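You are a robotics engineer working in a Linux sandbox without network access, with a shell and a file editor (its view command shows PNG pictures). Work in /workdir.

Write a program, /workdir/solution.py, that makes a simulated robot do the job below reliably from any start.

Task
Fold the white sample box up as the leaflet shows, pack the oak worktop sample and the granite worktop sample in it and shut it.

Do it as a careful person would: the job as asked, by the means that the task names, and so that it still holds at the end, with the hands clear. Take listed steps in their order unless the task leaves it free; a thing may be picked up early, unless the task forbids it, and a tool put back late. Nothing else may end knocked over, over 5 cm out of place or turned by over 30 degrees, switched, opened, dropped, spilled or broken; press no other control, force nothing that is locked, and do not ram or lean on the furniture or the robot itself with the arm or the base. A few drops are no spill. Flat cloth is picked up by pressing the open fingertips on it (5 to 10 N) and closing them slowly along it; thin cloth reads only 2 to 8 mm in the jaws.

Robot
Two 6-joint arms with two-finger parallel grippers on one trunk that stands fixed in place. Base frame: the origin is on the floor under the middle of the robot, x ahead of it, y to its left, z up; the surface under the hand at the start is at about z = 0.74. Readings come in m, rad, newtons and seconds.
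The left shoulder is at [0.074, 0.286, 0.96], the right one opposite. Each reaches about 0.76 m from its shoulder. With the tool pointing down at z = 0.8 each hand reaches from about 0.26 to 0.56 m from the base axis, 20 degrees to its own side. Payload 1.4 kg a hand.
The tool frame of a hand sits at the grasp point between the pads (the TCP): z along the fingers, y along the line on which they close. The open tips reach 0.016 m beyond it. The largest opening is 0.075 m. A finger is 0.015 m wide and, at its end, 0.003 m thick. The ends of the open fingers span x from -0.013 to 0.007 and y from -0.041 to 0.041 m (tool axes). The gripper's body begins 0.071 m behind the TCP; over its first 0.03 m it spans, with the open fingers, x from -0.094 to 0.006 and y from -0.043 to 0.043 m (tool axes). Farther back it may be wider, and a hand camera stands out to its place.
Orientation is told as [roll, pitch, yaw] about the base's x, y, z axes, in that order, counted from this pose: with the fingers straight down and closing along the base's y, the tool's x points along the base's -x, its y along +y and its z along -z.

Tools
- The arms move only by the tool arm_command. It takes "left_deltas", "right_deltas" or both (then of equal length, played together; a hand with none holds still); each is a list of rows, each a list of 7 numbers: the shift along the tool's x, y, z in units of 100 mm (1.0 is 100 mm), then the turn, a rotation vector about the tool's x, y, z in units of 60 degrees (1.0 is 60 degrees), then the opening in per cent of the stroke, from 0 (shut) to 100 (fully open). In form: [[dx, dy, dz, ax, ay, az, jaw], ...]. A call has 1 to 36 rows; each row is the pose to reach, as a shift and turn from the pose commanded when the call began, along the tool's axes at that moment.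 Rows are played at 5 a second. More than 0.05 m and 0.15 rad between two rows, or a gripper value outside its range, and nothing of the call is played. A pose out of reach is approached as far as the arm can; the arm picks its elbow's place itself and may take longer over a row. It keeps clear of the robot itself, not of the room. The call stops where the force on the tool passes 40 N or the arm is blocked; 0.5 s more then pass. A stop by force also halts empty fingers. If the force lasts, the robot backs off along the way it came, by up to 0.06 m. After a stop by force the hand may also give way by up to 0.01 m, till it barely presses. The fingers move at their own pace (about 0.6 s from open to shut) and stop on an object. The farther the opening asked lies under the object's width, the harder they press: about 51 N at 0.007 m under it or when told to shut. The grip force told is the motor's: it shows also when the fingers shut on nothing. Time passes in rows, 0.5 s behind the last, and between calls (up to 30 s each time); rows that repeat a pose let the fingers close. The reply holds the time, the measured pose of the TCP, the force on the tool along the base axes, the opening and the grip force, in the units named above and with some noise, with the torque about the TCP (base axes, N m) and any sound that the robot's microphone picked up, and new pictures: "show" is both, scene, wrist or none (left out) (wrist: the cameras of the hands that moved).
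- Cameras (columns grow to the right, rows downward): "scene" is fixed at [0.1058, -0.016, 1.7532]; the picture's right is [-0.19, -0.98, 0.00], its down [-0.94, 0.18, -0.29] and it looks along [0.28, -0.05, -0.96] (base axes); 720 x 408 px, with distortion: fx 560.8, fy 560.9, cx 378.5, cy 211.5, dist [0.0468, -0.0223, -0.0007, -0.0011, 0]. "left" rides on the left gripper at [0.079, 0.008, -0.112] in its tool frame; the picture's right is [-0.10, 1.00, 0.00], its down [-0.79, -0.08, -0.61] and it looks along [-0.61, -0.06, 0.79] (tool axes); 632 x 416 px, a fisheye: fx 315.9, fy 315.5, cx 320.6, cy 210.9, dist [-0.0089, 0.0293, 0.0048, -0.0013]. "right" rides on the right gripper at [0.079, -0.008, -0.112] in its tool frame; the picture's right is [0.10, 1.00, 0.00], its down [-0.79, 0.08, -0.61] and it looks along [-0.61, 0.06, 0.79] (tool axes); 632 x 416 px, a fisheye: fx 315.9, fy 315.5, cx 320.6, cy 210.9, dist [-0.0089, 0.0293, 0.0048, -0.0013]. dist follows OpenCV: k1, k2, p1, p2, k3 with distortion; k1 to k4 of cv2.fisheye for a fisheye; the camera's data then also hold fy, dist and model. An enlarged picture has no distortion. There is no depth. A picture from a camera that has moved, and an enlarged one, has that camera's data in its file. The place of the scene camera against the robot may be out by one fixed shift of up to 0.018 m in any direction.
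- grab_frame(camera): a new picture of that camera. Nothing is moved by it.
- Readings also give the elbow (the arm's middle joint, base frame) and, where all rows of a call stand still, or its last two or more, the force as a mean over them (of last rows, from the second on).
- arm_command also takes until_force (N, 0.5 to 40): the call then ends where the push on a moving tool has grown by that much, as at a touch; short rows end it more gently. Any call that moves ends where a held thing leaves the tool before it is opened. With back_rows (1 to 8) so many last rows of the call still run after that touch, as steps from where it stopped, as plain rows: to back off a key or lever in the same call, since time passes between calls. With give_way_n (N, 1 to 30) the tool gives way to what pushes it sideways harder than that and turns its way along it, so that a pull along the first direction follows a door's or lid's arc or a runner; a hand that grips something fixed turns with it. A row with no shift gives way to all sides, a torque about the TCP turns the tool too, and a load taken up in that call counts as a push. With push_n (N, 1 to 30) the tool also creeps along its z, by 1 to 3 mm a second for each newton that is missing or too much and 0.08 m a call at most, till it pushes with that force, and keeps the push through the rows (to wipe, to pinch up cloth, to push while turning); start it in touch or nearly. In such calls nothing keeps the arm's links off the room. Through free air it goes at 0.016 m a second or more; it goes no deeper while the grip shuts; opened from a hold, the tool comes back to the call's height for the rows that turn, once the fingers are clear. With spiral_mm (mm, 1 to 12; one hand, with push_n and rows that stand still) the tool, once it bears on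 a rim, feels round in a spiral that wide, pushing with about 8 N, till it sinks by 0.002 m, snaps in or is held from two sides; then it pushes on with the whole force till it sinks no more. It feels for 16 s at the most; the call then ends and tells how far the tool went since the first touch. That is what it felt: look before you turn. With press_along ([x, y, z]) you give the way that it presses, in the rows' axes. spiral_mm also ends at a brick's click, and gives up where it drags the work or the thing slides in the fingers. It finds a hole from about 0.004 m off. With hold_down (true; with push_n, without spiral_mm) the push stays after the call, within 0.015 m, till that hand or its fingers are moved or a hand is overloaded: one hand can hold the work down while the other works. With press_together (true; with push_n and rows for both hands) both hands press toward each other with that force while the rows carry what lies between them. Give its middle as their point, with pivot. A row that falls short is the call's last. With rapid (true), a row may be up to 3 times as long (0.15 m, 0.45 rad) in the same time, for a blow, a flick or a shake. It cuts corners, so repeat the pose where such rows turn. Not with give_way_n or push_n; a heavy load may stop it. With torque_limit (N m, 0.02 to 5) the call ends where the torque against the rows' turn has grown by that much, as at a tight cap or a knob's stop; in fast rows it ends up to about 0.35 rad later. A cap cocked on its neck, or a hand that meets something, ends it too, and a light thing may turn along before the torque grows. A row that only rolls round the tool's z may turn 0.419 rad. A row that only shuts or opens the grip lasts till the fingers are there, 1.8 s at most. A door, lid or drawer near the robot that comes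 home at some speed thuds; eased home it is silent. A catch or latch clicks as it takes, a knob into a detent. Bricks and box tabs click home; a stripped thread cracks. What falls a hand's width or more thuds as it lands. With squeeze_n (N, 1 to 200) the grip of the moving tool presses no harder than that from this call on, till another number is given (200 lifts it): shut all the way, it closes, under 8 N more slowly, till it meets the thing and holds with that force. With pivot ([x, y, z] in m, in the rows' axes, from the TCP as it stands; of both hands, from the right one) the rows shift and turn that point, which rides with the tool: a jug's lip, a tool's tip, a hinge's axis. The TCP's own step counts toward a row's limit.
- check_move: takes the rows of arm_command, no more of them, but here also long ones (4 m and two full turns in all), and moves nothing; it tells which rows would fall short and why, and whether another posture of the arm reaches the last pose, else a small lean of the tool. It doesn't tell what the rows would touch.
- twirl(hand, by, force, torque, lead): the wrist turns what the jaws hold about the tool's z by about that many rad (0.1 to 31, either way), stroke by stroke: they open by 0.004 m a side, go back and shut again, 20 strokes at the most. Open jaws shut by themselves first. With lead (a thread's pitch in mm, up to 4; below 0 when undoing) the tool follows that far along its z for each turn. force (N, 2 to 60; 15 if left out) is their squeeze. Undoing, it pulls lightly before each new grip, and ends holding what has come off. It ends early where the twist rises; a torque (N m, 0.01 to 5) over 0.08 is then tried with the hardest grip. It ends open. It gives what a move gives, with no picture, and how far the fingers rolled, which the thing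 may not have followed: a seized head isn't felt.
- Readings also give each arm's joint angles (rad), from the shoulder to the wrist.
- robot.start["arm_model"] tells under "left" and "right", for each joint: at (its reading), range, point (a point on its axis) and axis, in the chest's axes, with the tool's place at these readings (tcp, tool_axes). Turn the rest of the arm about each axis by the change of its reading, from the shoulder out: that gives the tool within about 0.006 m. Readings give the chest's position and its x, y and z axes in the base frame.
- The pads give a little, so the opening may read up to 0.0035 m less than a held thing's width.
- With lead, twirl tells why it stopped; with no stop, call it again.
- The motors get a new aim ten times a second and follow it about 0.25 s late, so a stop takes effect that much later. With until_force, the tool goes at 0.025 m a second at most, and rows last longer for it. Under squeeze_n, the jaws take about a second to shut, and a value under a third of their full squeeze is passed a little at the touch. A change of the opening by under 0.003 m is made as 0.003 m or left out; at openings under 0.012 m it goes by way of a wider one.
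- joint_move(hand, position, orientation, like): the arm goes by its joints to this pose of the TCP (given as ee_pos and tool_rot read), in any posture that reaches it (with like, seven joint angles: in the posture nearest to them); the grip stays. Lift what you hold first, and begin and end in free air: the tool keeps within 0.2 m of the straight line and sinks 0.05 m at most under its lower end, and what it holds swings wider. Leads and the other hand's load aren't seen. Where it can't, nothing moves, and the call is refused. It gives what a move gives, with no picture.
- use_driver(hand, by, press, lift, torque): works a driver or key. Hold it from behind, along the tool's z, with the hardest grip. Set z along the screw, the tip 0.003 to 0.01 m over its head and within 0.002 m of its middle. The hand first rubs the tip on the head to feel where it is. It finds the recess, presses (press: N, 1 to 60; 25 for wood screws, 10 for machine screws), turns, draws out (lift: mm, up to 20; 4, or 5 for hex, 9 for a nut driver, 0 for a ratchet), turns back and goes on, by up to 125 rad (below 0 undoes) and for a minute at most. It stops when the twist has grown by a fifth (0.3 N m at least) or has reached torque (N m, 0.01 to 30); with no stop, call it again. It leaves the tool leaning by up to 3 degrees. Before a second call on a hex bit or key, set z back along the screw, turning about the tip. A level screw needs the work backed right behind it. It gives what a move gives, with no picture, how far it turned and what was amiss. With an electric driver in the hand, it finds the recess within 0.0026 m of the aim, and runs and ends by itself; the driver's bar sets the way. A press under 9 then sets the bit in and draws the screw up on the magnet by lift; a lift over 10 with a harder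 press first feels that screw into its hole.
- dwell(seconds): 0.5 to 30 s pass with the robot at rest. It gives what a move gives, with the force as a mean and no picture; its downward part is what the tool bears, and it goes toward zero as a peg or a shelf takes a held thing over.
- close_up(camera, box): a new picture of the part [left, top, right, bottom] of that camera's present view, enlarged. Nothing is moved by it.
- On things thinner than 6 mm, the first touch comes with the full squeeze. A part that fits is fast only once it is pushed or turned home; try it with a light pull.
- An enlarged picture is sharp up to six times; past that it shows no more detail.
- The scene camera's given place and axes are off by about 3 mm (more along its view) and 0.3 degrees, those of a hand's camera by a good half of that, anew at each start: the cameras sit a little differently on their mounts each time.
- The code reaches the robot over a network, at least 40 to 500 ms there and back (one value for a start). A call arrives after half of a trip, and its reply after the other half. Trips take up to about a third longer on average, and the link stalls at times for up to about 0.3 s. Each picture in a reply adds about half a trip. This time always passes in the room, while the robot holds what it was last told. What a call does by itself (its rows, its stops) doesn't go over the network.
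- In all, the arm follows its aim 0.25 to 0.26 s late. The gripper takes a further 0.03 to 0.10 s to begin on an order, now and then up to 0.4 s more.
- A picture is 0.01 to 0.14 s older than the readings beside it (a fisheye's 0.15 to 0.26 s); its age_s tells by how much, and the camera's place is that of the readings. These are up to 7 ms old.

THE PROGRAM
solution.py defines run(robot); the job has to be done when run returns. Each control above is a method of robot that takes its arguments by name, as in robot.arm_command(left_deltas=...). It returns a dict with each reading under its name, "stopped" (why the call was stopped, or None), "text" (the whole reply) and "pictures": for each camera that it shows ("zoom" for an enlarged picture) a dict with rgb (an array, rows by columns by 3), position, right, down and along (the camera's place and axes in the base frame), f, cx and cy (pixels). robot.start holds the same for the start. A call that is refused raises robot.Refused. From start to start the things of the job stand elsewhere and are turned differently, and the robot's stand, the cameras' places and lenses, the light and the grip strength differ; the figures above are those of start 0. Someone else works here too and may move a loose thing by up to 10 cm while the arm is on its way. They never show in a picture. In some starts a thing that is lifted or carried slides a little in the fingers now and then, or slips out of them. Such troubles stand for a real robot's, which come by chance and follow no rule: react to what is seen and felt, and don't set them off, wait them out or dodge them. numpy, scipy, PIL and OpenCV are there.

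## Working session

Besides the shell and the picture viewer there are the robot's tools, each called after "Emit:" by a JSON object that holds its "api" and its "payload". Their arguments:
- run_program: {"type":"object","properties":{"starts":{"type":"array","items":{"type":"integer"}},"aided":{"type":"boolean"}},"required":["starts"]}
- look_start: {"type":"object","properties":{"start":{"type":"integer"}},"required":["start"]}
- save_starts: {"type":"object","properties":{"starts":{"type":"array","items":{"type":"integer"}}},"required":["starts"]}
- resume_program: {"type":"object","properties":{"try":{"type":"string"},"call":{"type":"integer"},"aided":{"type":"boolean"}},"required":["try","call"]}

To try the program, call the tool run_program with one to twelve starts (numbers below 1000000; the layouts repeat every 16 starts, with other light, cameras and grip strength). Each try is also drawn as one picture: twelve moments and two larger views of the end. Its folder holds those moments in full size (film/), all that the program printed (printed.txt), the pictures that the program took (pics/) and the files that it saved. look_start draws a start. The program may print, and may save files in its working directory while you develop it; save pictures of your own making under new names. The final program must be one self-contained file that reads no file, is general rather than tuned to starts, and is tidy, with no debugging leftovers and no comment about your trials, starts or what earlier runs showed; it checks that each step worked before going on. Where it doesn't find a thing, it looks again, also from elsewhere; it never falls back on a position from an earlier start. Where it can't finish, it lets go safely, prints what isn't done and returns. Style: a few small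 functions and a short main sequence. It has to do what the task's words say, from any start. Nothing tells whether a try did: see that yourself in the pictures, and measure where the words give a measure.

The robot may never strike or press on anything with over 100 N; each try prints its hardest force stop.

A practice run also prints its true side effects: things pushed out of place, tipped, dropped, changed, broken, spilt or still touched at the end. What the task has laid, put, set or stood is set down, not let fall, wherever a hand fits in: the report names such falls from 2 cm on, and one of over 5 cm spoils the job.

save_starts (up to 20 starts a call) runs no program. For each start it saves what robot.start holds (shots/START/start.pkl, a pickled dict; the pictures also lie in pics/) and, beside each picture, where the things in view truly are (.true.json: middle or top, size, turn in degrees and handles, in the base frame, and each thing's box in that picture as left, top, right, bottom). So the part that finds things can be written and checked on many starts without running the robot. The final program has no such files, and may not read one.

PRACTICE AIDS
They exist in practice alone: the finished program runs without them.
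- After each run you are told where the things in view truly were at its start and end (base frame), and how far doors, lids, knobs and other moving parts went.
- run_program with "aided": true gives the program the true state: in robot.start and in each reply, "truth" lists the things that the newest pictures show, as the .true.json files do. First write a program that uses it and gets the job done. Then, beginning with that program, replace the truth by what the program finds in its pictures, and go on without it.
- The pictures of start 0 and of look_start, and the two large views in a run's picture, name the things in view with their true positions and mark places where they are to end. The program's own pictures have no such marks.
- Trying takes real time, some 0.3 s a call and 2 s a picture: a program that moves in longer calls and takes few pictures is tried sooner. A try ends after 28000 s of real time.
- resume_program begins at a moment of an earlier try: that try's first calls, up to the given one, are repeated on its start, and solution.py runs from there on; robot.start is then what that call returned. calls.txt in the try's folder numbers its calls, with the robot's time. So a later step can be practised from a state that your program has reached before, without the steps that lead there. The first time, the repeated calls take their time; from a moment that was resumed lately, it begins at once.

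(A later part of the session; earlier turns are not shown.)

View /tmp/a.png

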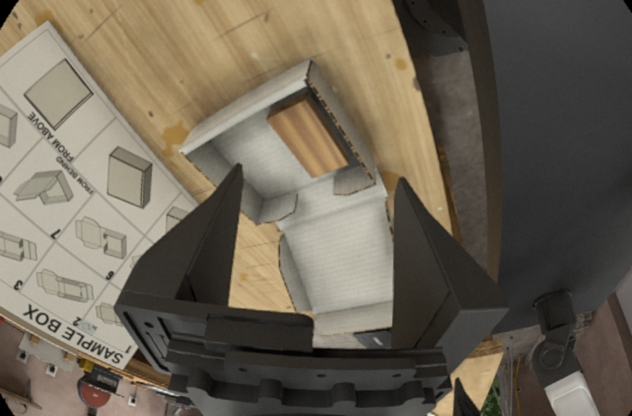

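```bash
cd /workdir; wc -l src/*.py; cat src/i_fold.py
```

```text
  151 src/a_base.py
  139 src/b_box.py
  265 src/c_see.py
  235 src/d_arm.py
  157 src/e_plan.py
  104 src/f_find.py
   68 src/g_watch.py
   98 src/h_touch.py
  291 src/i_fold.py
  105 src/j_lid.py
  186 src/k_samples.py
  151 src/z_main.py
 1950 total
# ------------------------------------------------------------------- folding

# A panel that is levered up: its length, how far it is bent, the least angle that it
# must spring back to, and places along its hinge where the hand may stand.
Crease = namedtuple('Crease', 'length goal least stands')
CREASES = {'side': Crease(50, 155, 44, (0, -25, 25, -50, 50)), 'wing': Crease(42, 170, 86, (213, 200, 226)),
           'flap': Crease(43, 108, 48, (0, -20, 20))}
STROKE_LEAN = 35
STROKE_PRESS = -22 * UP


def stroke_path(crease, start):
    """One stroke that levers a panel up between the fingers, one of which stands on its parent.

    Returns how far inside the hinge that finger stands, whether the stroke gets
    to the goal, and rows of the fold's angle, the hand's lean and the opening.
    """
    length, goal = crease[:2]
    inset, leans = min(52, 70 - length * cos(start)), np.linspace(0, STROKE_LEAN, 8)
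    reach = (length * sin(start) + 1.5 + inset * sin(leans)) / length
    last, square = reach[-1] > 1.15, STROKE_LEAN + 90
    angles = np.minimum(goal, leans + np.degrees(np.arcsin(np.minimum(reach, 1))))
    end = goal if last else angles[-1]
    if last:
        angles = np.linspace(start, min(goal, square), 8)
    path = [(angle, lean, min(OPEN, inset * cos(lean) + length * cos(angle - lean) + 1.5))
            for angle, lean in zip(angles, leans)]
    for angle in np.linspace(angles[-1], end, int((end - angles[-1]) / 7) + 2)[1:]:
        radius = inset * sin(STROKE_LEAN)
        x, z = inset + radius * cos(angle) + 1.4 * sin(angle), radius * sin(angle) - 1.4 * cos(angle) - 1.4
        path.append((angle, np.degrees(np.arctan2(z, x)), np.hypot(x, z)) if angle > square else path[-1])
    return inset, last, path


def stroke_goal(box, name, inset, stand, skew, flip, lean, opening):
    """The pose of a stroke, given by the fingertip that stands inside the hinge."""
    panel = PANELS[name]
    outward = box.way(*panel.outward, 0)
    hinge = np.cross(outward, UP)
    R = about(hinge, lean) @ about(outward, skew) @ frame(-UP, flip * hinge)
    foot = np.array(panel.outward) * (panel.hinge - inset) + np.abs(panel.outward[::-1]) * stand
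    return Goal(box.at(*foot, 3), R, tip=finger(R, -outward, opening + 2) + (leading(R, -UP) - TIP) * [1, 0, 0])


def plan_stroke(rig, name, start):
    crease = CREASES[name.split()[-1]]
    inset, _, path = stroke_path(crease, start)
    clouds = [obstacles(rig, {name: angle}) for angle in (start, path[3][0], path[7][0], path[-1][0])]

    def options():
        for stand, skew, flip in itertools.product(crease.stands, (0, -10, 10, -20, 20, -30, 30), (1, -1)):
            pose = functools.partial(stroke_goal, rig.box, name, inset, stand, skew, flip)
            first = pose(-4.5 * (start < 6), OPEN)
            pressed = [goal.but(push=STROKE_PRESS) for goal in (first, *(pose(*path[k][1:]) for k in (3, 7, -1)))]
            free = first.up(0.065), pose(STROKE_LEAN, OPEN).up(0.03), pose(STROKE_LEAN / 2, OPEN).up(0.065)
            stations = [(goal, clouds[0]) for goal in free] + list(zip(pressed, clouds))
            for arm in rig.arms:
                cost = max(0, 22 - arm.strength(pressed[2])) / 10 + abs(skew) / 60 + abs(stand - crease.stands[0]) / 400
                yield Option(arm, (inset, stand, skew, flip), cost, stations)

    return choose(options())


def lever(rig, name):
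    """Fold a panel on by one stroke."""
    crease, start = CREASES[name.split()[-1]], max(0, rig.box.angles[name])
    inset, last, path = stroke_path(crease, start)
    arm, choice = plan_stroke(rig, name, start)[:2]
    flat, dip = start < 6, -4.5 * (start < 6)

    def pose(lean, opening):
        return stroke_goal(rig.box, name, *choice, lean, opening)

    park(arm.other)
    travel(arm, pose(dip, OPEN).up(0.065).but(jaw=OPEN))
    align(arm)
    press, inward = STROKE_PRESS, rig.box.way(*PANELS[name].outward, 0) * (-2.5 if flat else -2)
    arm.move(*touch_down(pose(dip, OPEN), 13), Goal(push=press, rows=3))
    pinch = 0 if last else 18 if flat else 8
    opening = min(OPEN, inset + crease.length * cos(start) + 1.5)
    goals = [pose(dip, opening).but(jaw=opening - pinch, push=press + inward, rows=5 if flat else 1),
             pose(0.5 * flat, opening).but(push=press + inward, rows=6 if flat else 1)]
    goals += [pose(lean, gap).but(jaw=gap - pinch, push=press + inward * (1 + (angle > 110)))
              for angle, lean, gap in path[1:]]
    free = pose(STROKE_LEAN, OPEN).but(jaw=OPEN)
    goals += [Goal(push=press + inward, rows=6 if last else 3), pose(*path[7][1:]).but(jaw=path[7][2], push=press, rows=3),
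              free.but(push=0.6 * press, rows=4), Goal(push=0.3 * press, rows=2), Goal(rows=2), free.up(0.03),
              pose(STROKE_LEAN / 2, OPEN).up(0.065)]
    arm.move(*goals, squeeze_n=24 if last else 9)


def hold_lid(rig, busy=None, steady=False):
    hold(rig.lid_arm, [(0, 215, 3), (-30, 215, 3), (0, 190, 3)], 20, 1, busy=busy, steady=steady)


def side_goal(box, name, stand, lean, skew, spin, angle, force=0, gap=0):
    """The pose in which the shut fingertips push a side over from outside, or wait a gap short of it."""
    sign = PANELS[name].outward[0]
    edge, axes = box.folded({name: angle}).on(name, 136.5 * sign, stand, -CARD / 2 - gap)
    outward, upright = box.way(sign, 0, 0), max(angle, 90)
    R = about(np.cross(UP, outward), lean) @ about(outward, skew) @ frame(-UP, box.way(0, spin, 0))
    return Goal(edge - 9 * MM * (outward * cos(upright) + UP * sin(upright)), R, 0,
                force * unit(axes[:, 2] - UP * (angle > 120)), 2, leading(R, -outward))


def press_side(rig, name):
    """Push a side over and press it down hard, as its ears resist, so that it springs back to upright."""
    arm, start = rig.front_arm, rig.box.angles[name]
    force, clouds = 26 if start < 80 else 28, [obstacles(rig, {name: angle}) for angle in (start, 150)]

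    def options():
        for choice in itertools.product((0, -20, -40), (0, 15, -15), (0, 15, -15, 30, -30), (1, -1)):
            first, last = side_goal(rig.box, name, *choice, start, 0, 12), side_goal(rig.box, name, *choice, 152, force)
            cost = max(0, 32 - arm.strength(last)) / 10 + np.abs(choice[:3]) @ (0.004, 0.01, 0.01)
            yield Option(arm, choice, cost, [(first.up(0.05), clouds[0]), (first, clouds[0]), (last, clouds[1])])

    def pose(*state):
        return side_goal(rig.box, name, *option.choice, *state)

    option = choose(options())
    park(arm)
    hold_lid(rig, sweep(option))
    travel(arm, pose(start, 0, 12).up(0.05))
    align(arm, steady=True)
    over = [pose(angle, np.interp(angle, (start, 140), (0.5, 6))) for angle in np.linspace(start, 140, 8)]
    arm.move(pose(start, 0, 12), Goal(), *over, over[-1])
    arm.move(pose(152, force).but(rows=6), pose(152, force).but(rows=8), pressing=True)
    arm.move(over[-1].but(rows=4), *(pose(angle) for angle in (125, 110, 95, 85)), pose(85, 0, 10).up(0.05))
    lift_off(arm.other)


def fold_ear(rig, name, goal=160):
    """Swing an ear well in, so that it springs back to square, while the other hand holds the box."""
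    side, (_, end) = PANELS[name].parent, PANELS[name].outward
    across, start, rest = PANELS[side].outward[0], rig.box.angles[name], 0.6 * (goal - 15)
    arm, skews = rig.front_arm if end < 0 else rig.lid_arm, (0, -6, 6, -15, 15, -30, 30)

    def cost(skew, flip):
        return abs(skew) / 60 + 0.3 * (flip * across * end > 0) + (end > 0) * max(0, skew * across / 15)

    def options():
        for lead in (0, 15, 30, 45):
            shapes = [rig.box.folded({side: 89, name: angle}) for angle in (*np.linspace(start + lead, goal, 6), rest)]
            for option in grip_options(arm, shapes, name, [(130 * across, 117.3 * end)], (-across, 0), skews, cost):
                yield option._replace(choice=(lead, option.choice), cost=option.cost + lead / 40)

    option = choose(options())
    lead, choice = option.choice
    park(arm)
    if end < 0:
        hold_lid(rig, sweep(option))
    else:
        hold(arm.other, [(0, -73, 52), (-45, -73, 52), (45, -73, 52)], 14, -1, (35, 25, 45), sweep(option))
    pose = take(option._replace(choice=choice), {side: 89, name: start + lead}, min(OPEN, 40 + 0.8 * lead))
    there = [pose({side: 89, name: angle}).but(push=-1.5 * UP) for angle in np.linspace(start + lead, goal, 12)[1:]]
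    back = [pose({side: 89, name: angle}) for angle in np.linspace(goal, rest, 5)[1:]]
    arm.move(*there, there[-1].but(rows=4))
    arm.move(*back, *letting_go(back[-1], 27))
    lift_off(arm.other)


def front_folds(front, top, inner, *_):
    return {'front': front, 'top': top, 'inner': inner}


LOCKED, SPRUNG = front_folds(90, 88, 91), front_folds(52, 45, 66)
# The three folds of the front wall, and the forces along the wall and across it that crease them.
FRONT_PATH = ((14, 10, 6, 0, 1), (20, 25, 8, 0.3, 4), (26, 50, 8, 0, 5), (26, 75, 8, 0, 4), (22, 102, 8, 0, 2),
              (40, 84, 6, 2, 2), (60, 66, 3, 3.5, 2), (84, 50, 0, 4.5, 3), (65, 52, 0, 2, 1), (46, 54, 0, 0, 0))


def reach_under_front(option):
    """Get one finger under the flat front edge while the other hand tips the box up by its side."""
    arm, rig = option.arm, option.arm.rig
    R = grip_goal(rig.box.folded(front_folds(0, 36, 0)), *option.choice).R
    park(arm.other)
    travel(arm, Goal(rig.box.at(0, -196, 50), R, 36, tip=finger(R, -UP, 40)))
    align(arm)
    spots = [(-127, y) for y in (10, 30, 50)]
    side = take(choose(grip_options(arm.other, [rig.box], 'near side', spots, (1, 0)), body(arm)), {}, 38, True)({})
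    arm.other.move(side.up(0.028).but(push=0.6 * UP, rows=4))
    arm.move(Goal(rig.box.at(0, -196, 6)), Goal(rows=2), Goal(rig.box.at(0, -166, 6), rows=4), Goal())
    arm.other.move(side.but(rows=4), *letting_go(side))


def crease_front(rig):
    """Grip the front's end and bend its top fold and its foot, so that it stays half curled."""
    arm, box = rig.front_arm, rig.box
    shapes = [box.folded(front_folds(*FRONT_PATH[k])) for k in (0, 2, 4, 7, 9)]
    option = choose(grip_options(arm, shapes, 'inner', [(0, -175)], (0, 1), (0, -12, 12, -25, 25)))

    def pose(front, top, inner, along, across):
        shape = rig.box.folded(front_folds(front, top, inner))
        goal, fold = grip_goal(shape, *option.choice), shape.on('inner', 0, -132.3)[0]
        push = shape.way(0, sin(front), cos(front)) * along + shape.way(0, cos(front), -sin(front)) * across
        return goal.but(point=fold, tip=goal.R.T @ (fold - goal.point), push=push, rows=2)

    if box.on('inner', 0, -181)[0][2] < TABLE + 0.02:
        reach_under_front(option)
        hold_lid(rig, sweep(option), steady=True)
        first = grip_goal(rig.box.folded(front_folds(*FRONT_PATH[0])), *option.choice)
        arm.move(first.but(jaw=0, push=1.5 * UP, rows=4), Goal(push=1.5 * UP, rows=2))
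        if arm.opening() < 1:
            raise Setback('the fingers missed the card')
    else:
        hold_lid(rig, sweep(option))
        take(option, {}, 45)
    path = [pose(*row) for row in FRONT_PATH]
    arm.move(*path[1:3], path[2], *path[3:5], path[4])
    arm.move(*path[5:8], path[7].but(rows=4), *path[8:], *letting_go(path[-1].but(push=None), 34))
    lift_off(arm.other)


# The three folds as the front is rolled over, and the force inwards and upwards.
ROLL_PATH = ((78, 86, 6, 1, -4.5), (84, 98, 8, 2, -6.5), (89, 110, 9, 2.5, -7.5), (90, 119, 12, 3, -7.5),
             (90, 120, 22, 3, -7), (90, 120, 31, 3, -7), (90, 102, 54, 3, -6), (90, 82, 80, 3, -5), (90, 66, 105, 3, -4))


def roll_path(box):
    """Rows of the outer fingertip's place, the span to the inner one and the force, for rolling the front over."""
    def tips(*folds):
        shape = box.folded(front_folds(*folds))
        return shape.on('front', 0, -99.5, -1.5)[0], *shape.on('inner', 0, -162.3, -1.5)

    outer, inner, _ = tips(*ROLL_PATH[0])
    span, now = inner - outer, [box.angles[name] for name in ('front', 'top', 'inner')]
    path = [(tips(*now)[1] - span + box.way(0, *shift) * MM, span, None) for shift in ((-25, 45), (-22, 0))]
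    for *folds, force in ((*now, 0), (60, 64, 2, 1.2), (72, 75, 4, 3)):
        _, inner, R = tips(*folds)
        path.append((inner - span, span, force * R[:, 2]))
    for row in ROLL_PATH:
        outer, inner, _ = tips(*row)
        path.append((outer, inner - outer, box.way(0, *row[3:])))
    return path


def roll_front(rig):
    """Raise the curled front between the open fingers, close them so that it rolls over the ears, and lock it."""
    arm, points = rig.front_arm, obstacles(rig, front_folds(90, 90, 90))

    def poses(skew, flip):
        for point, span, push in roll_path(rig.box):
            way, opening = unit(span), np.linalg.norm(span) / MM
            R = about(way, skew) @ frame(np.cross(way, rig.box.way(1, 0, 0)) * rig.box.lid_side, rig.box.way(flip, 0, 0))
            yield Goal(point, R, opening, push, 2, finger(R, -way, opening))

    option = choose(Option(arm, choice, abs(choice[0]) / 60, [(goal, points) for goal in poses(*choice)])
                    for choice in itertools.product((0, -12, 12, -25, 25), (1, -1)))
    park(arm)
    hold_lid(rig, sweep(option))
    travel(arm, next(poses(*option.choice)))
    align(arm)
    path = list(poses(*option.choice))
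    for part in (path[1:6], path[6:9], path[9:11], path[11:]):
        arm.move(*part, part[-1])
    rig.box = rig.box.folded({**LOCKED, 'near front ear': 90, 'far front ear': 90})
    drive_tabs(arm, option.choice[1])


def wall_pinch(box, flip):
    return Goal(box.at(0, -73.5, 23), frame(-UP, box.way(flip, 0, 0)), tip=TIP)


def drive_tabs(arm, flip):
    """Pinch the double wall lightly and slide down it, which drags the tabs into their slots, then seat it from above."""
    rig, pinch = arm.rig, wall_pinch(arm.rig.box, flip)
    across = max((about(UP, turn) @ pinch.R for turn in (50, -50)), key=lambda R: joint_room(arm.posture(pinch.tcp, R)))
    for jaw in (6.7, 7.6, 5.6):
        down = pinch.up(-0.012).but(push=-26 * UP)
        arm.move(pinch.but(rows=2), Goal(jaw=jaw), Goal(push=-2 * UP, rows=4))
        arm.move(down.but(rows=8), down, pressing=True)
        crest = Goal(np.r_[arm.pose(TIP)[0][:2], TABLE + 0.054] + rig.box.way(0, 3 * MM, 0), tip=TIP)
        arm.move(arm.relax(), Goal(jaw=17), Goal(rows=2))
        if rig.clicked:
            break
    arm.move(Goal(jaw=24), crest.up(0.015), Goal(R=across, jaw=0), *touch_down(crest, 13))
    arm.move(Goal(push=-29 * UP, rows=8), Goal(push=-29 * UP, rows=4), pressing=True)
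    lift_off(arm)
    lift_off(arm.other)


def lock_front(rig):
    """Lock a front wall that stands rolled over with its tabs short of their slots."""
    arm, points = rig.front_arm, obstacles(rig)
    option = choose(Option(arm, flip, 0, [(wall_pinch(rig.box, flip).up(height), points) for height in (0.06, 0)])
                    for flip in (1, -1))
    park(arm)
    hold_lid(rig, sweep(option))
    travel(arm, wall_pinch(rig.box, option.choice).up(0.06).but(jaw=36))
    align(arm)
    drive_tabs(arm, option.choice)
```

```bash
cd /workdir; cat src/z_main.py src/g_watch.py; cat dev/hooks.py
```

```text
# ------------------------------------------------------------------- the job

def ensure(rig, what, done, action, check, tries=4):
    """Repeat an action till a look shows that it has worked."""
    for _ in range(tries):
        if done():
            return
        try:
            action()
        except Setback as setback:
            print(f'{what}: {setback}; looking again')
            let_go(rig)
        check()
    if not done():
        raise Unfinished(f'could not {what}')


def slide_box(rig):
    """Grip a standing side and slide the box to the work place."""
    def way():
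        return [rig.box.shifted((work_place(rig).place - rig.box.place) * share) for share in np.linspace(0, 1, 4)]

    sides = [(name, PANELS[name].outward[0]) for name in ('near side', 'far side') if rig.box.angles[name] > 70]
    option = choose(option for (name, s), arm in itertools.product(sides, rig.arms)
                    for option in grip_options(arm, way(), name, [(122 * s, y) for y in (30, 0, 50, -30)], (-s, 0)))
    park(option.arm.other)
    take(option, {}, 38)
    path = [grip_goal(shape, *option.choice).but(rows=4) for shape in way()[1:]]
    option.arm.move(*path, Goal(rows=2), *letting_go(path[-1]))


def tidy_up(rig):
    """Clear the samples out of the way and bring the box to the work place, once it can be gripped."""
    def placed():
        x, y, yaw = rig.box.place - work_place(rig).place
        return np.hypot(x, y) < 0.014 and abs(yaw) < 4.5

    if max(rig.box.angles['near side'], rig.box.angles['far side']) < 74:
        return
    for name in list(rig.samples):
        ensure(rig, f'move the {name} sample aside', lambda: packed(rig, name) or not in_the_way(rig, rig.samples[name]),
               lambda: carry_sample(rig, name, side_spots), lambda: find_samples(rig, [name]))
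    ensure(rig, 'slide the box within reach', placed, lambda: slide_box(rig), lambda: inspect(rig, {}))


def fold(rig, what, action, least, ranges, *expected, tries=4):
    """Repeat an action till the folds have their least angles; ranges tell what the folds may come to."""
    def prepared_action():
        tidy_up(rig)
        action()

    ensure(rig, what, lambda: all(rig.box.angles[name] >= angle for name, angle in least.items()),
           prepared_action, lambda: inspect(rig, ranges, *expected), tries)


def fold_up(rig, name):
    """Lever a panel till it nearly stands, then give it up to two strokes more to stand better."""
    least = CREASES[name.split()[-1]].least
    strokes = functools.partial(fold, rig, f'fold the {name} up', lambda: lever(rig, name), ranges={name: (0, 110)})
    strokes({name: least - 6}, tries=10)
    with contextlib.suppress(Unfinished):
        strokes({name: least}, tries=2)


def fold_sides(rig):
    """Begin with the side that is easier to reach where the box happens to lie."""
    def trouble(where):
        try:
            return plan_stroke(rig, f'{where} side', 0).cost - rig.box.angles[f'{where} side']
        except NoWay:
            return np.inf

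    def stand_up(name):
        try:
            press_side(rig, name)
        except NoWay:
            lever(rig, name)

    for where in sorted(('near', 'far'), key=trouble):
        side, ears = f'{where} side', (f'{where} front ear', f'{where} back ear')
        fold_up(rig, side)
        fold(rig, f'stand the {side} upright', lambda: stand_up(side), {side: 84},
             {side: (30, 100), **dict.fromkeys(ears, (-36, 4))}, {side: 88, **dict.fromkeys(ears, -16)}, tries=7)


def fold_ears(rig, end):
    for name in (f'near {end} ear', f'far {end} ear'):
        fold(rig, f'fold the {name} in', lambda: fold_ear(rig, name), {name: 78}, {name: (-30, 110)}, {name: 87})


def fold_front(rig):
    def look():
        inspect(rig, {'front': (20, 96), 'top': (10, 96)}, LOCKED, SPRUNG)

    def rolled():
        return rig.box.angles['front'] > 82 and rig.box.angles['inner'] > 80

    def roll():
        tidy_up(rig)
        (lock_front if rolled() else roll_front)(rig)

    fold(rig, 'raise the front wall', lambda: crease_front(rig), {'front': 33, 'top': 33},
         {'front': (0, 96), 'top': (0, 110)}, front_folds(45, 47, 0))
    ensure(rig, 'roll the front wall over and lock it', lambda: rig.clicked and rolled(), roll, look, 5)
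    rig.box = rig.box.folded(LOCKED)


def fold_box(rig):
    fold_sides(rig)
    fold_ears(rig, 'front')
    fold_front(rig)
    fold_ears(rig, 'back')
    for name in ('near wing', 'far wing', 'flap'):
        fold_up(rig, name)
    ranges = {'back': (0, 70), 'lid': (-4, 30)}
    fold(rig, 'lift the lid', lambda: lift_lid(rig), {'back': 14}, ranges, {'back': 19})
    fold(rig, 'raise the back wall', lambda: raise_back(rig), {'back': 28}, ranges, {'back': 35})


def pack_samples(rig):
    def look_again(name):
        inspect(rig, {})
        find_samples(rig, [name])

    def carry(name):
        tidy_up(rig)
        carry_sample(rig, name, box_spots)

    for name in ('oak', 'granite'):
        ensure(rig, f'pack the {name} sample', lambda: packed(rig, name), lambda: carry(name), lambda: look_again(name), 6)


def shut_box(rig):
    fold(rig, 'shut the lid', lambda: shut_lid(rig), {'back': 82, 'lid': 85},
         {'back': (10, 94), 'lid': (0, 100), 'flap': (0, 100)}, {'back': 88, 'lid': 94, 'flap': 86})


def run(robot):
    rig = Rig(robot)
    try:
        survey(rig)
        find_samples(rig, ('oak', 'granite'))
        fold_box(rig)
        pack_samples(rig)
        shut_box(rig)
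        print('The box is folded, packed and shut.')
    except (Unfinished, Setback) as trouble:
        print(f'Not finished: {trouble}.')
        let_go(rig)
    with contextlib.suppress(Setback):
        park(*rig.arms)
# ---------------------------------------------------------- watching the box

def fit(box, views, ranges, freedom=1.0):
    """Fit the box, lying about as given, to the pictures, and search the named folds through their ranges."""
    fullest = max(views, key=lambda view: len(support(box, view)))
    for view in views:
        view.correct(np.zeros(6))
    box = box.shifted(slide(box, fullest))
    if ranges:
        box = unfold(refine(box, views, freedom=freedom, reaches=(5, 3))[0], views, ranges)
    loose = [(name, 6 if name in ranges else 3) for name in NAMES[1:]
             if name in ranges or max(box.angles[name], box.angles[PANELS[name].parent]) > 3]
    return refine(box, views, loose, freedom)[0]


def align(arm, steady=False):
    """Take up from a look how the hand truly stands to the box.

    Steady keeps the box's reckoned place, by which the other hand is working. A poor
    match is a setback; less is asked of the next one, as the box is inspected in between.
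    """
    rig, view = arm.rig, arm.look()
    if len(support(rig.box, view)) <= 40:
        return
    seen = fit(rig.box, [view], {}, 0.2)
    arm.in_doubt = agreement(seen, view) < (0.35 if arm.in_doubt else 0.55)
    if arm.in_doubt or steady and np.linalg.norm(seen.centre - rig.box.centre) > 0.012:
        raise Setback('the box is not as it was')
    rig.box = rig.box if steady else seen
    back = about(UP, rig.box.place[2] - seen.place[2])
    p = back @ (view.pivot + view.error[:3] - seen.centre) + rig.box.centre
    arm.fix = np.r_[p - view.pivot, rotation_vector(back @ rotation(view.error[3:]))]


def best_fit(guesses, views, ranges):
    """The guess that fits the pictures best, fitted, or None if the first picture bears out none."""
    fits = []
    for guess in guesses:
        if len(support(guess, views[0])) > 40:
            box = fit(guess, views, ranges)
            if agreement(box, views[0]) > 0.65:
                fits.append((evidence(box, views), box))
    return max(fits, key=lambda pair: pair[0])[1] if fits else None


def search(rig, ranges, shapes):
    """Look for the box all over the table."""
    for (x, y), arm in itertools.product(LOOKOUTS[:3], rig.arms):
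        park(arm.other)
        view = face(arm, np.array([x, y, TABLE]), 0.45)
        yaws = rig.box.place[2] + np.arange(-45, 46, 3)
        box = best_fit([guess for shape in shapes for guess in locate(shape, view, yaws)[:2]], [view], ranges)
        if box:
            return box
    raise Unfinished('the box was lost from sight')


def inspect(rig, ranges, *expected):
    """Measure the box's place and the named folds with both cameras, beginning from the folds known and expected."""
    shapes = [rig.box.folded(angles) for angles in ({}, *expected)]
    chosen = np.isin(SURFACE_PANEL, [NAMES.index(name) for name in ranges or ['floor']])
    spot = (2 * shapes[-1].surface()[chosen].mean(0) + rig.box.centre) / 3
    arm = min(rig.arms, key=lambda arm: parked(arm) - 0.1 * arm.side * np.sign(spot[1]))
    park(arm.other)
    views = [face(arm, spot, 0.32), arm.other.look()]
    rig.box = best_fit(shapes, views, ranges) or search(rig, ranges, shapes)




# ---- development hooks
import pickle, time, traceback, builtins
np.set_printoptions(precision=1, suppress=True, linewidth=200)
LOG=[];VIEWS=[];N=[0];TRUTH=[{},{}];RIG=[None];ASSIST=False;FROM=None;WATCH=();DBG=open('dbg.txt','w')
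def note(*a): builtins.print(f'[{N[0]}]',*a,file=DBG,flush=True)
def print(*a): note('!!',*a);builtins.print(f'[{N[0]}]',str(a[0])[:110])
TN={'left side':'near side','right side':'far side','left front ear':'near front ear','right front ear':'far front ear','left back ear':'near back ear','right back ear':'far back ear','front wall':'front','wall top':'top','inner wall':'inner','back wall':'back','lid':'lid','lid flap':'flap','left lid wing':'near wing','right lid wing':'far wing'}
def tr(r):
    T=r['truth'] if isinstance(r['truth'],list) else r['truth']['things']
    return {t['name'].replace('white sample box','box').replace('box ',''):t for t in T}
def tangles(T,side):
    A={TN[k]:t['now'] for k,t in T.items() if k in TN}
    return A if side>0 else {k.replace('near','X').replace('far','near').replace('X','far'):v for k,v in A.items()}
def ab(k): return ''.join(w[0] for w in k.split()) if ' ' in k else k
def plain(x):
    if isinstance(x,tuple) and hasattr(x,'_fields'): return ('NT',type(x).__name__,tuple(x))
    return x
def state(rig):
    return pickle.dumps(([{k:plain(v) for k,v in vars(a).items() if k!='rig'} for a in rig.arms],{k:np.packbits(v) if k=='bare' else v for k,v in vars(rig).items() if k not in('robot','arms','last','box')},None if rig.box is None else (rig.box.place,rig.box.angles),{k:v for k,v in rig.last.items() if k not in('pictures','arm_model','truth')}))
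def restore(robot,run,n):
    log=pickle.load(open(f'/workdir/runs/{run}/log.pkl','rb'));arms,d,box,last=pickle.loads(log[n])
    assert abs(last['time_s']-robot.start['time_s'])<25,(last['time_s'],robot.start['time_s'])
    st=robot.start;robot.start=last;rig=Rig(robot);robot.start=st;d['bare']=np.unpackbits(d['bare'])[:rig.bare.size].reshape(rig.bare.shape)>0;vars(rig).update(d);rig.box=box and Box(*box[0],box[1])
    for a,v in zip(rig.arms,arms): vars(a).update({k:globals()[x[1]](*x[2]) if isinstance(x,tuple) and len(x)==3 and isinstance(x[0],str) else x for k,x in v.items()})
    LOG[:]=log[:n];N[0]=n;return rig
def stack(): return [f.name for f in traceback.extract_stack()]
_call=Rig.call
def call(self,tool,**kw):
    LOG.append(state(self));RIG[0]=self
    try: r=_call(self,tool,**kw)
    except Setback: LOG.pop();raise
    N[0]+=1
    if r.get('stopped'): note('STOP',r['stopped'][:90],stack()[-5:-2])
    if 'out of reach' in r['text']: note([l[:150] for l in r['text'].split('\n') if 'out of reach' in l])
    if re.search('heard',r['text']): note(re.findall('heard.{0,30}',r['text']))
    if tool=='joint_move': note('swing')
    if tool=='grab_frame' and 'truth' in r: TRUTH[:]=[{**TRUTH[0],**tr(r)},tr(r)]
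    return r
Rig.call=call
_play=Rig.play
def play(self,paths,**kw):
    try: _play(self,paths,**kw)
    finally:
        S=stack()
        if set(S)&set(WATCH) and 'travel' not in S:
            for a in paths: where(a,[s for s in S if s not in('play','move')][-2])
            if 'truth' in self.last: peek(self)
Rig.play=play
_look=Arm.look
def look(self):
    v=_look(self);b=self.rig.box;v.n=N[0]
    VIEWS.append(dict(n=N[0],hand=self.name,lens=v.lens,jpg=cv2.imencode('.png',v.rgb)[1],mounted=v.mounted,pivot=v.pivot,free=np.packbits(v.free),joints=v.joints,mount=v.mount,box=b and (b.place,dict(b.angles)),truth=TRUTH[-1],tag=stack()[-6:-2]));v.rec=VIEWS[-1];return v
Arm.look=look
def err(rig):
    b=TRUTH[0].get('box')
    if not b or not rig.box: return ''
    return f"err {(rig.box.place[:2]-b['centre'][:2])*1e3} {(rig.box.place[2]-b['yaw']+90)%180-90:.1f}"
def where(arm,tag='',tip=None):
    tip=(arm.aim.tip if arm.aim else TCP) if tip is None else tip;p,R=arm.pose(tip);B=arm.rig.box
    note(f"   {tag} {arm.name[0]} {B.axes.T@(p-B.centre)*1e3}"+(f" aim {B.axes.T@(arm.aim.point-B.centre)*1e3}" if arm.aim else '')+f" F {B.axes.T@arm.rig.last[arm.name+'_force']} o {arm.opening():.1f}")
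def peek(rig,tag=''):
    old=tangles(TRUTH[0],rig.box.lid_side);rig.call('grab_frame',camera='scene')
    note(f'   peek {tag}',err(rig),' '.join(f"{ab(k)}={t}" for k,t in tangles(TRUTH[1],rig.box.lid_side).items() if abs(t-(old.get(k) or 0))>1))
_align=align
def align(arm,steady=False):
    rig=arm.rig;b=rig.box
    try: _align(arm,steady)
    finally:
        d=(rig.box.place-b.place)*[1e3,1e3,1];e=arm.fix*[1e3,1e3,1e3,57,57,57]
        if WATCH or abs(np.r_[d[:2],e[:3]]).max()>3.5 or abs(d[2])>1.2 or not arm.fix.any(): note(' align',stack()[-3],arm.name[0],d,e,err(rig))
_best=best_fit
def best_fit(guesses,views,ranges):
    b=_best(guesses,views,ranges);views[0].rec.update(ranges=ranges,guesses=[(g.place,g.angles) for g in guesses]);AG[0]=b and [f'{agreement(b,v):.2f}' for v in views];return b
AG=[0]
_inspect=inspect
def inspect(rig,ranges,*expected):
    b=rig.box;_inspect(rig,ranges,*expected);A=tangles(TRUTH[0],b.lid_side);now=rig.box.angles
    note('see',' '.join(f"{ab(k)}={now[k]:.0f}"+(f"/{A[k]:.0f}" if k in A else '')+('*' if abs(now[k]-A.get(k,now[k]))>4 else '') for k in NAMES if k in ranges or abs(now[k]-A.get(k,now[k]))>4),'moved',(rig.box.place-b.place)*[1e3,1e3,1],err(rig),*(AG[0] or ()))
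    if ASSIST: rig.box=rig.box.folded({k:A[k] for k in A if abs(now[k]-A[k])>5 and k in ranges})
_sight=sight_samples
def sight_samples(rig,view,names):
    f=_sight(rig,view,names)
    for n in names:
        t=TRUTH[1].get(n+' worktop sample');p=rig.samples.get(n)
        note(n,(p*[1e3,1e3,1] if n in f else 'none'),t and (f"err {(p[:2]-t['centre'][:2])*1e3} {(p[2]-t['yaw']+90)%180-90:.0f}" if n in f else t['centre']))
    return f
_choose=choose
def choose(options,busy=None):
    who=stack()[-3];o=_choose(options,busy)
    if WATCH and who!='face': note(' plan',who,o.arm.name,str(o.choice)[-60:],round(2-o.cost,2))
    return o
def main(rig):
    if rig.box is None: survey(rig);note('survey',err(rig),rig.table_edge,rig.leaflet)
    if not rig.samples: find_samples(rig,('oak','granite'))
    fold_box(rig);pack_samples(rig);shut_box(rig);print('done');park(*rig.arms)
def run(robot):
    rig=restore(robot,*FROM) if FROM else Rig(robot);t=time.time()
    try: main(rig)
    except (Unfinished,Setback) as e: print('END '+str(e));note([f.name for f in traceback.extract_tb(e.__traceback__)][2:])
    except Exception: print('CRASH');note(traceback.format_exc()[-1500:])
    note('real',round(time.time()-t));LOG.append(state(rig));pickle.dump(LOG,open('log.pkl','wb'));pickle.dump(VIEWS,open('views.pkl','wb'))
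def wall(arm,tag=''):
    rig=arm.rig;B=rig.box;p,R=arm.pose(TIP);F=B.axes.T@rig.last[arm.name+'_force'];g=rig.last[arm.name+'_grasp_force'];o=arm.opening()
    rig.call('grab_frame',camera='scene');A=tangles(TRUTH[0],B.lid_side);f,t,i=A['front'],A['top'],A['inner']
    note(f"{tag} {f:.1f}/{t:.1f}/{i:.1f} y={49*sin(f-90)+6.8*sin(t+f-90)+50*sin(270-f-t-i):.1f} o={o:.1f} g={g:.0f} p={B.axes.T@(p-B.centre)*1e3} F={F.round()}")
    return t
def stepwise(names,angles,every=1):
    _move=Arm.move
    def move(self,*goals,**kw):
        S=stack()
        if S[-3] not in names: return _move(self,*goals,**kw)
        for k in range(0,len(goals),every):
            _move(self,*goals[k:k+every],**kw);rig=self.rig;B=rig.box;o=self.opening();L=rig.last
            P=[B.axes.T@(self.pose(TIP+[0,s*o/2e3,0])[0]-B.centre)*1e3 for s in ((1,-1) if o>8 else (0,))];F=B.axes.T@L[self.name+'_force'];g=L[self.name+'_grasp_force']
            rig.call('grab_frame',camera='scene');A=tangles(TRUTH[0],B.lid_side);b=TRUTH[0]['box']
            note(self.name[0],k,*(p.round().astype(int) for p in P),f'o{o:.0f} g{g:.0f}',F.round().astype(int),*(f'{ab(a)}={A.get(a)}' for a in angles),(np.array(b['centre'][:2])*1e3).astype(int),b['yaw'])
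    Arm.move=move
```

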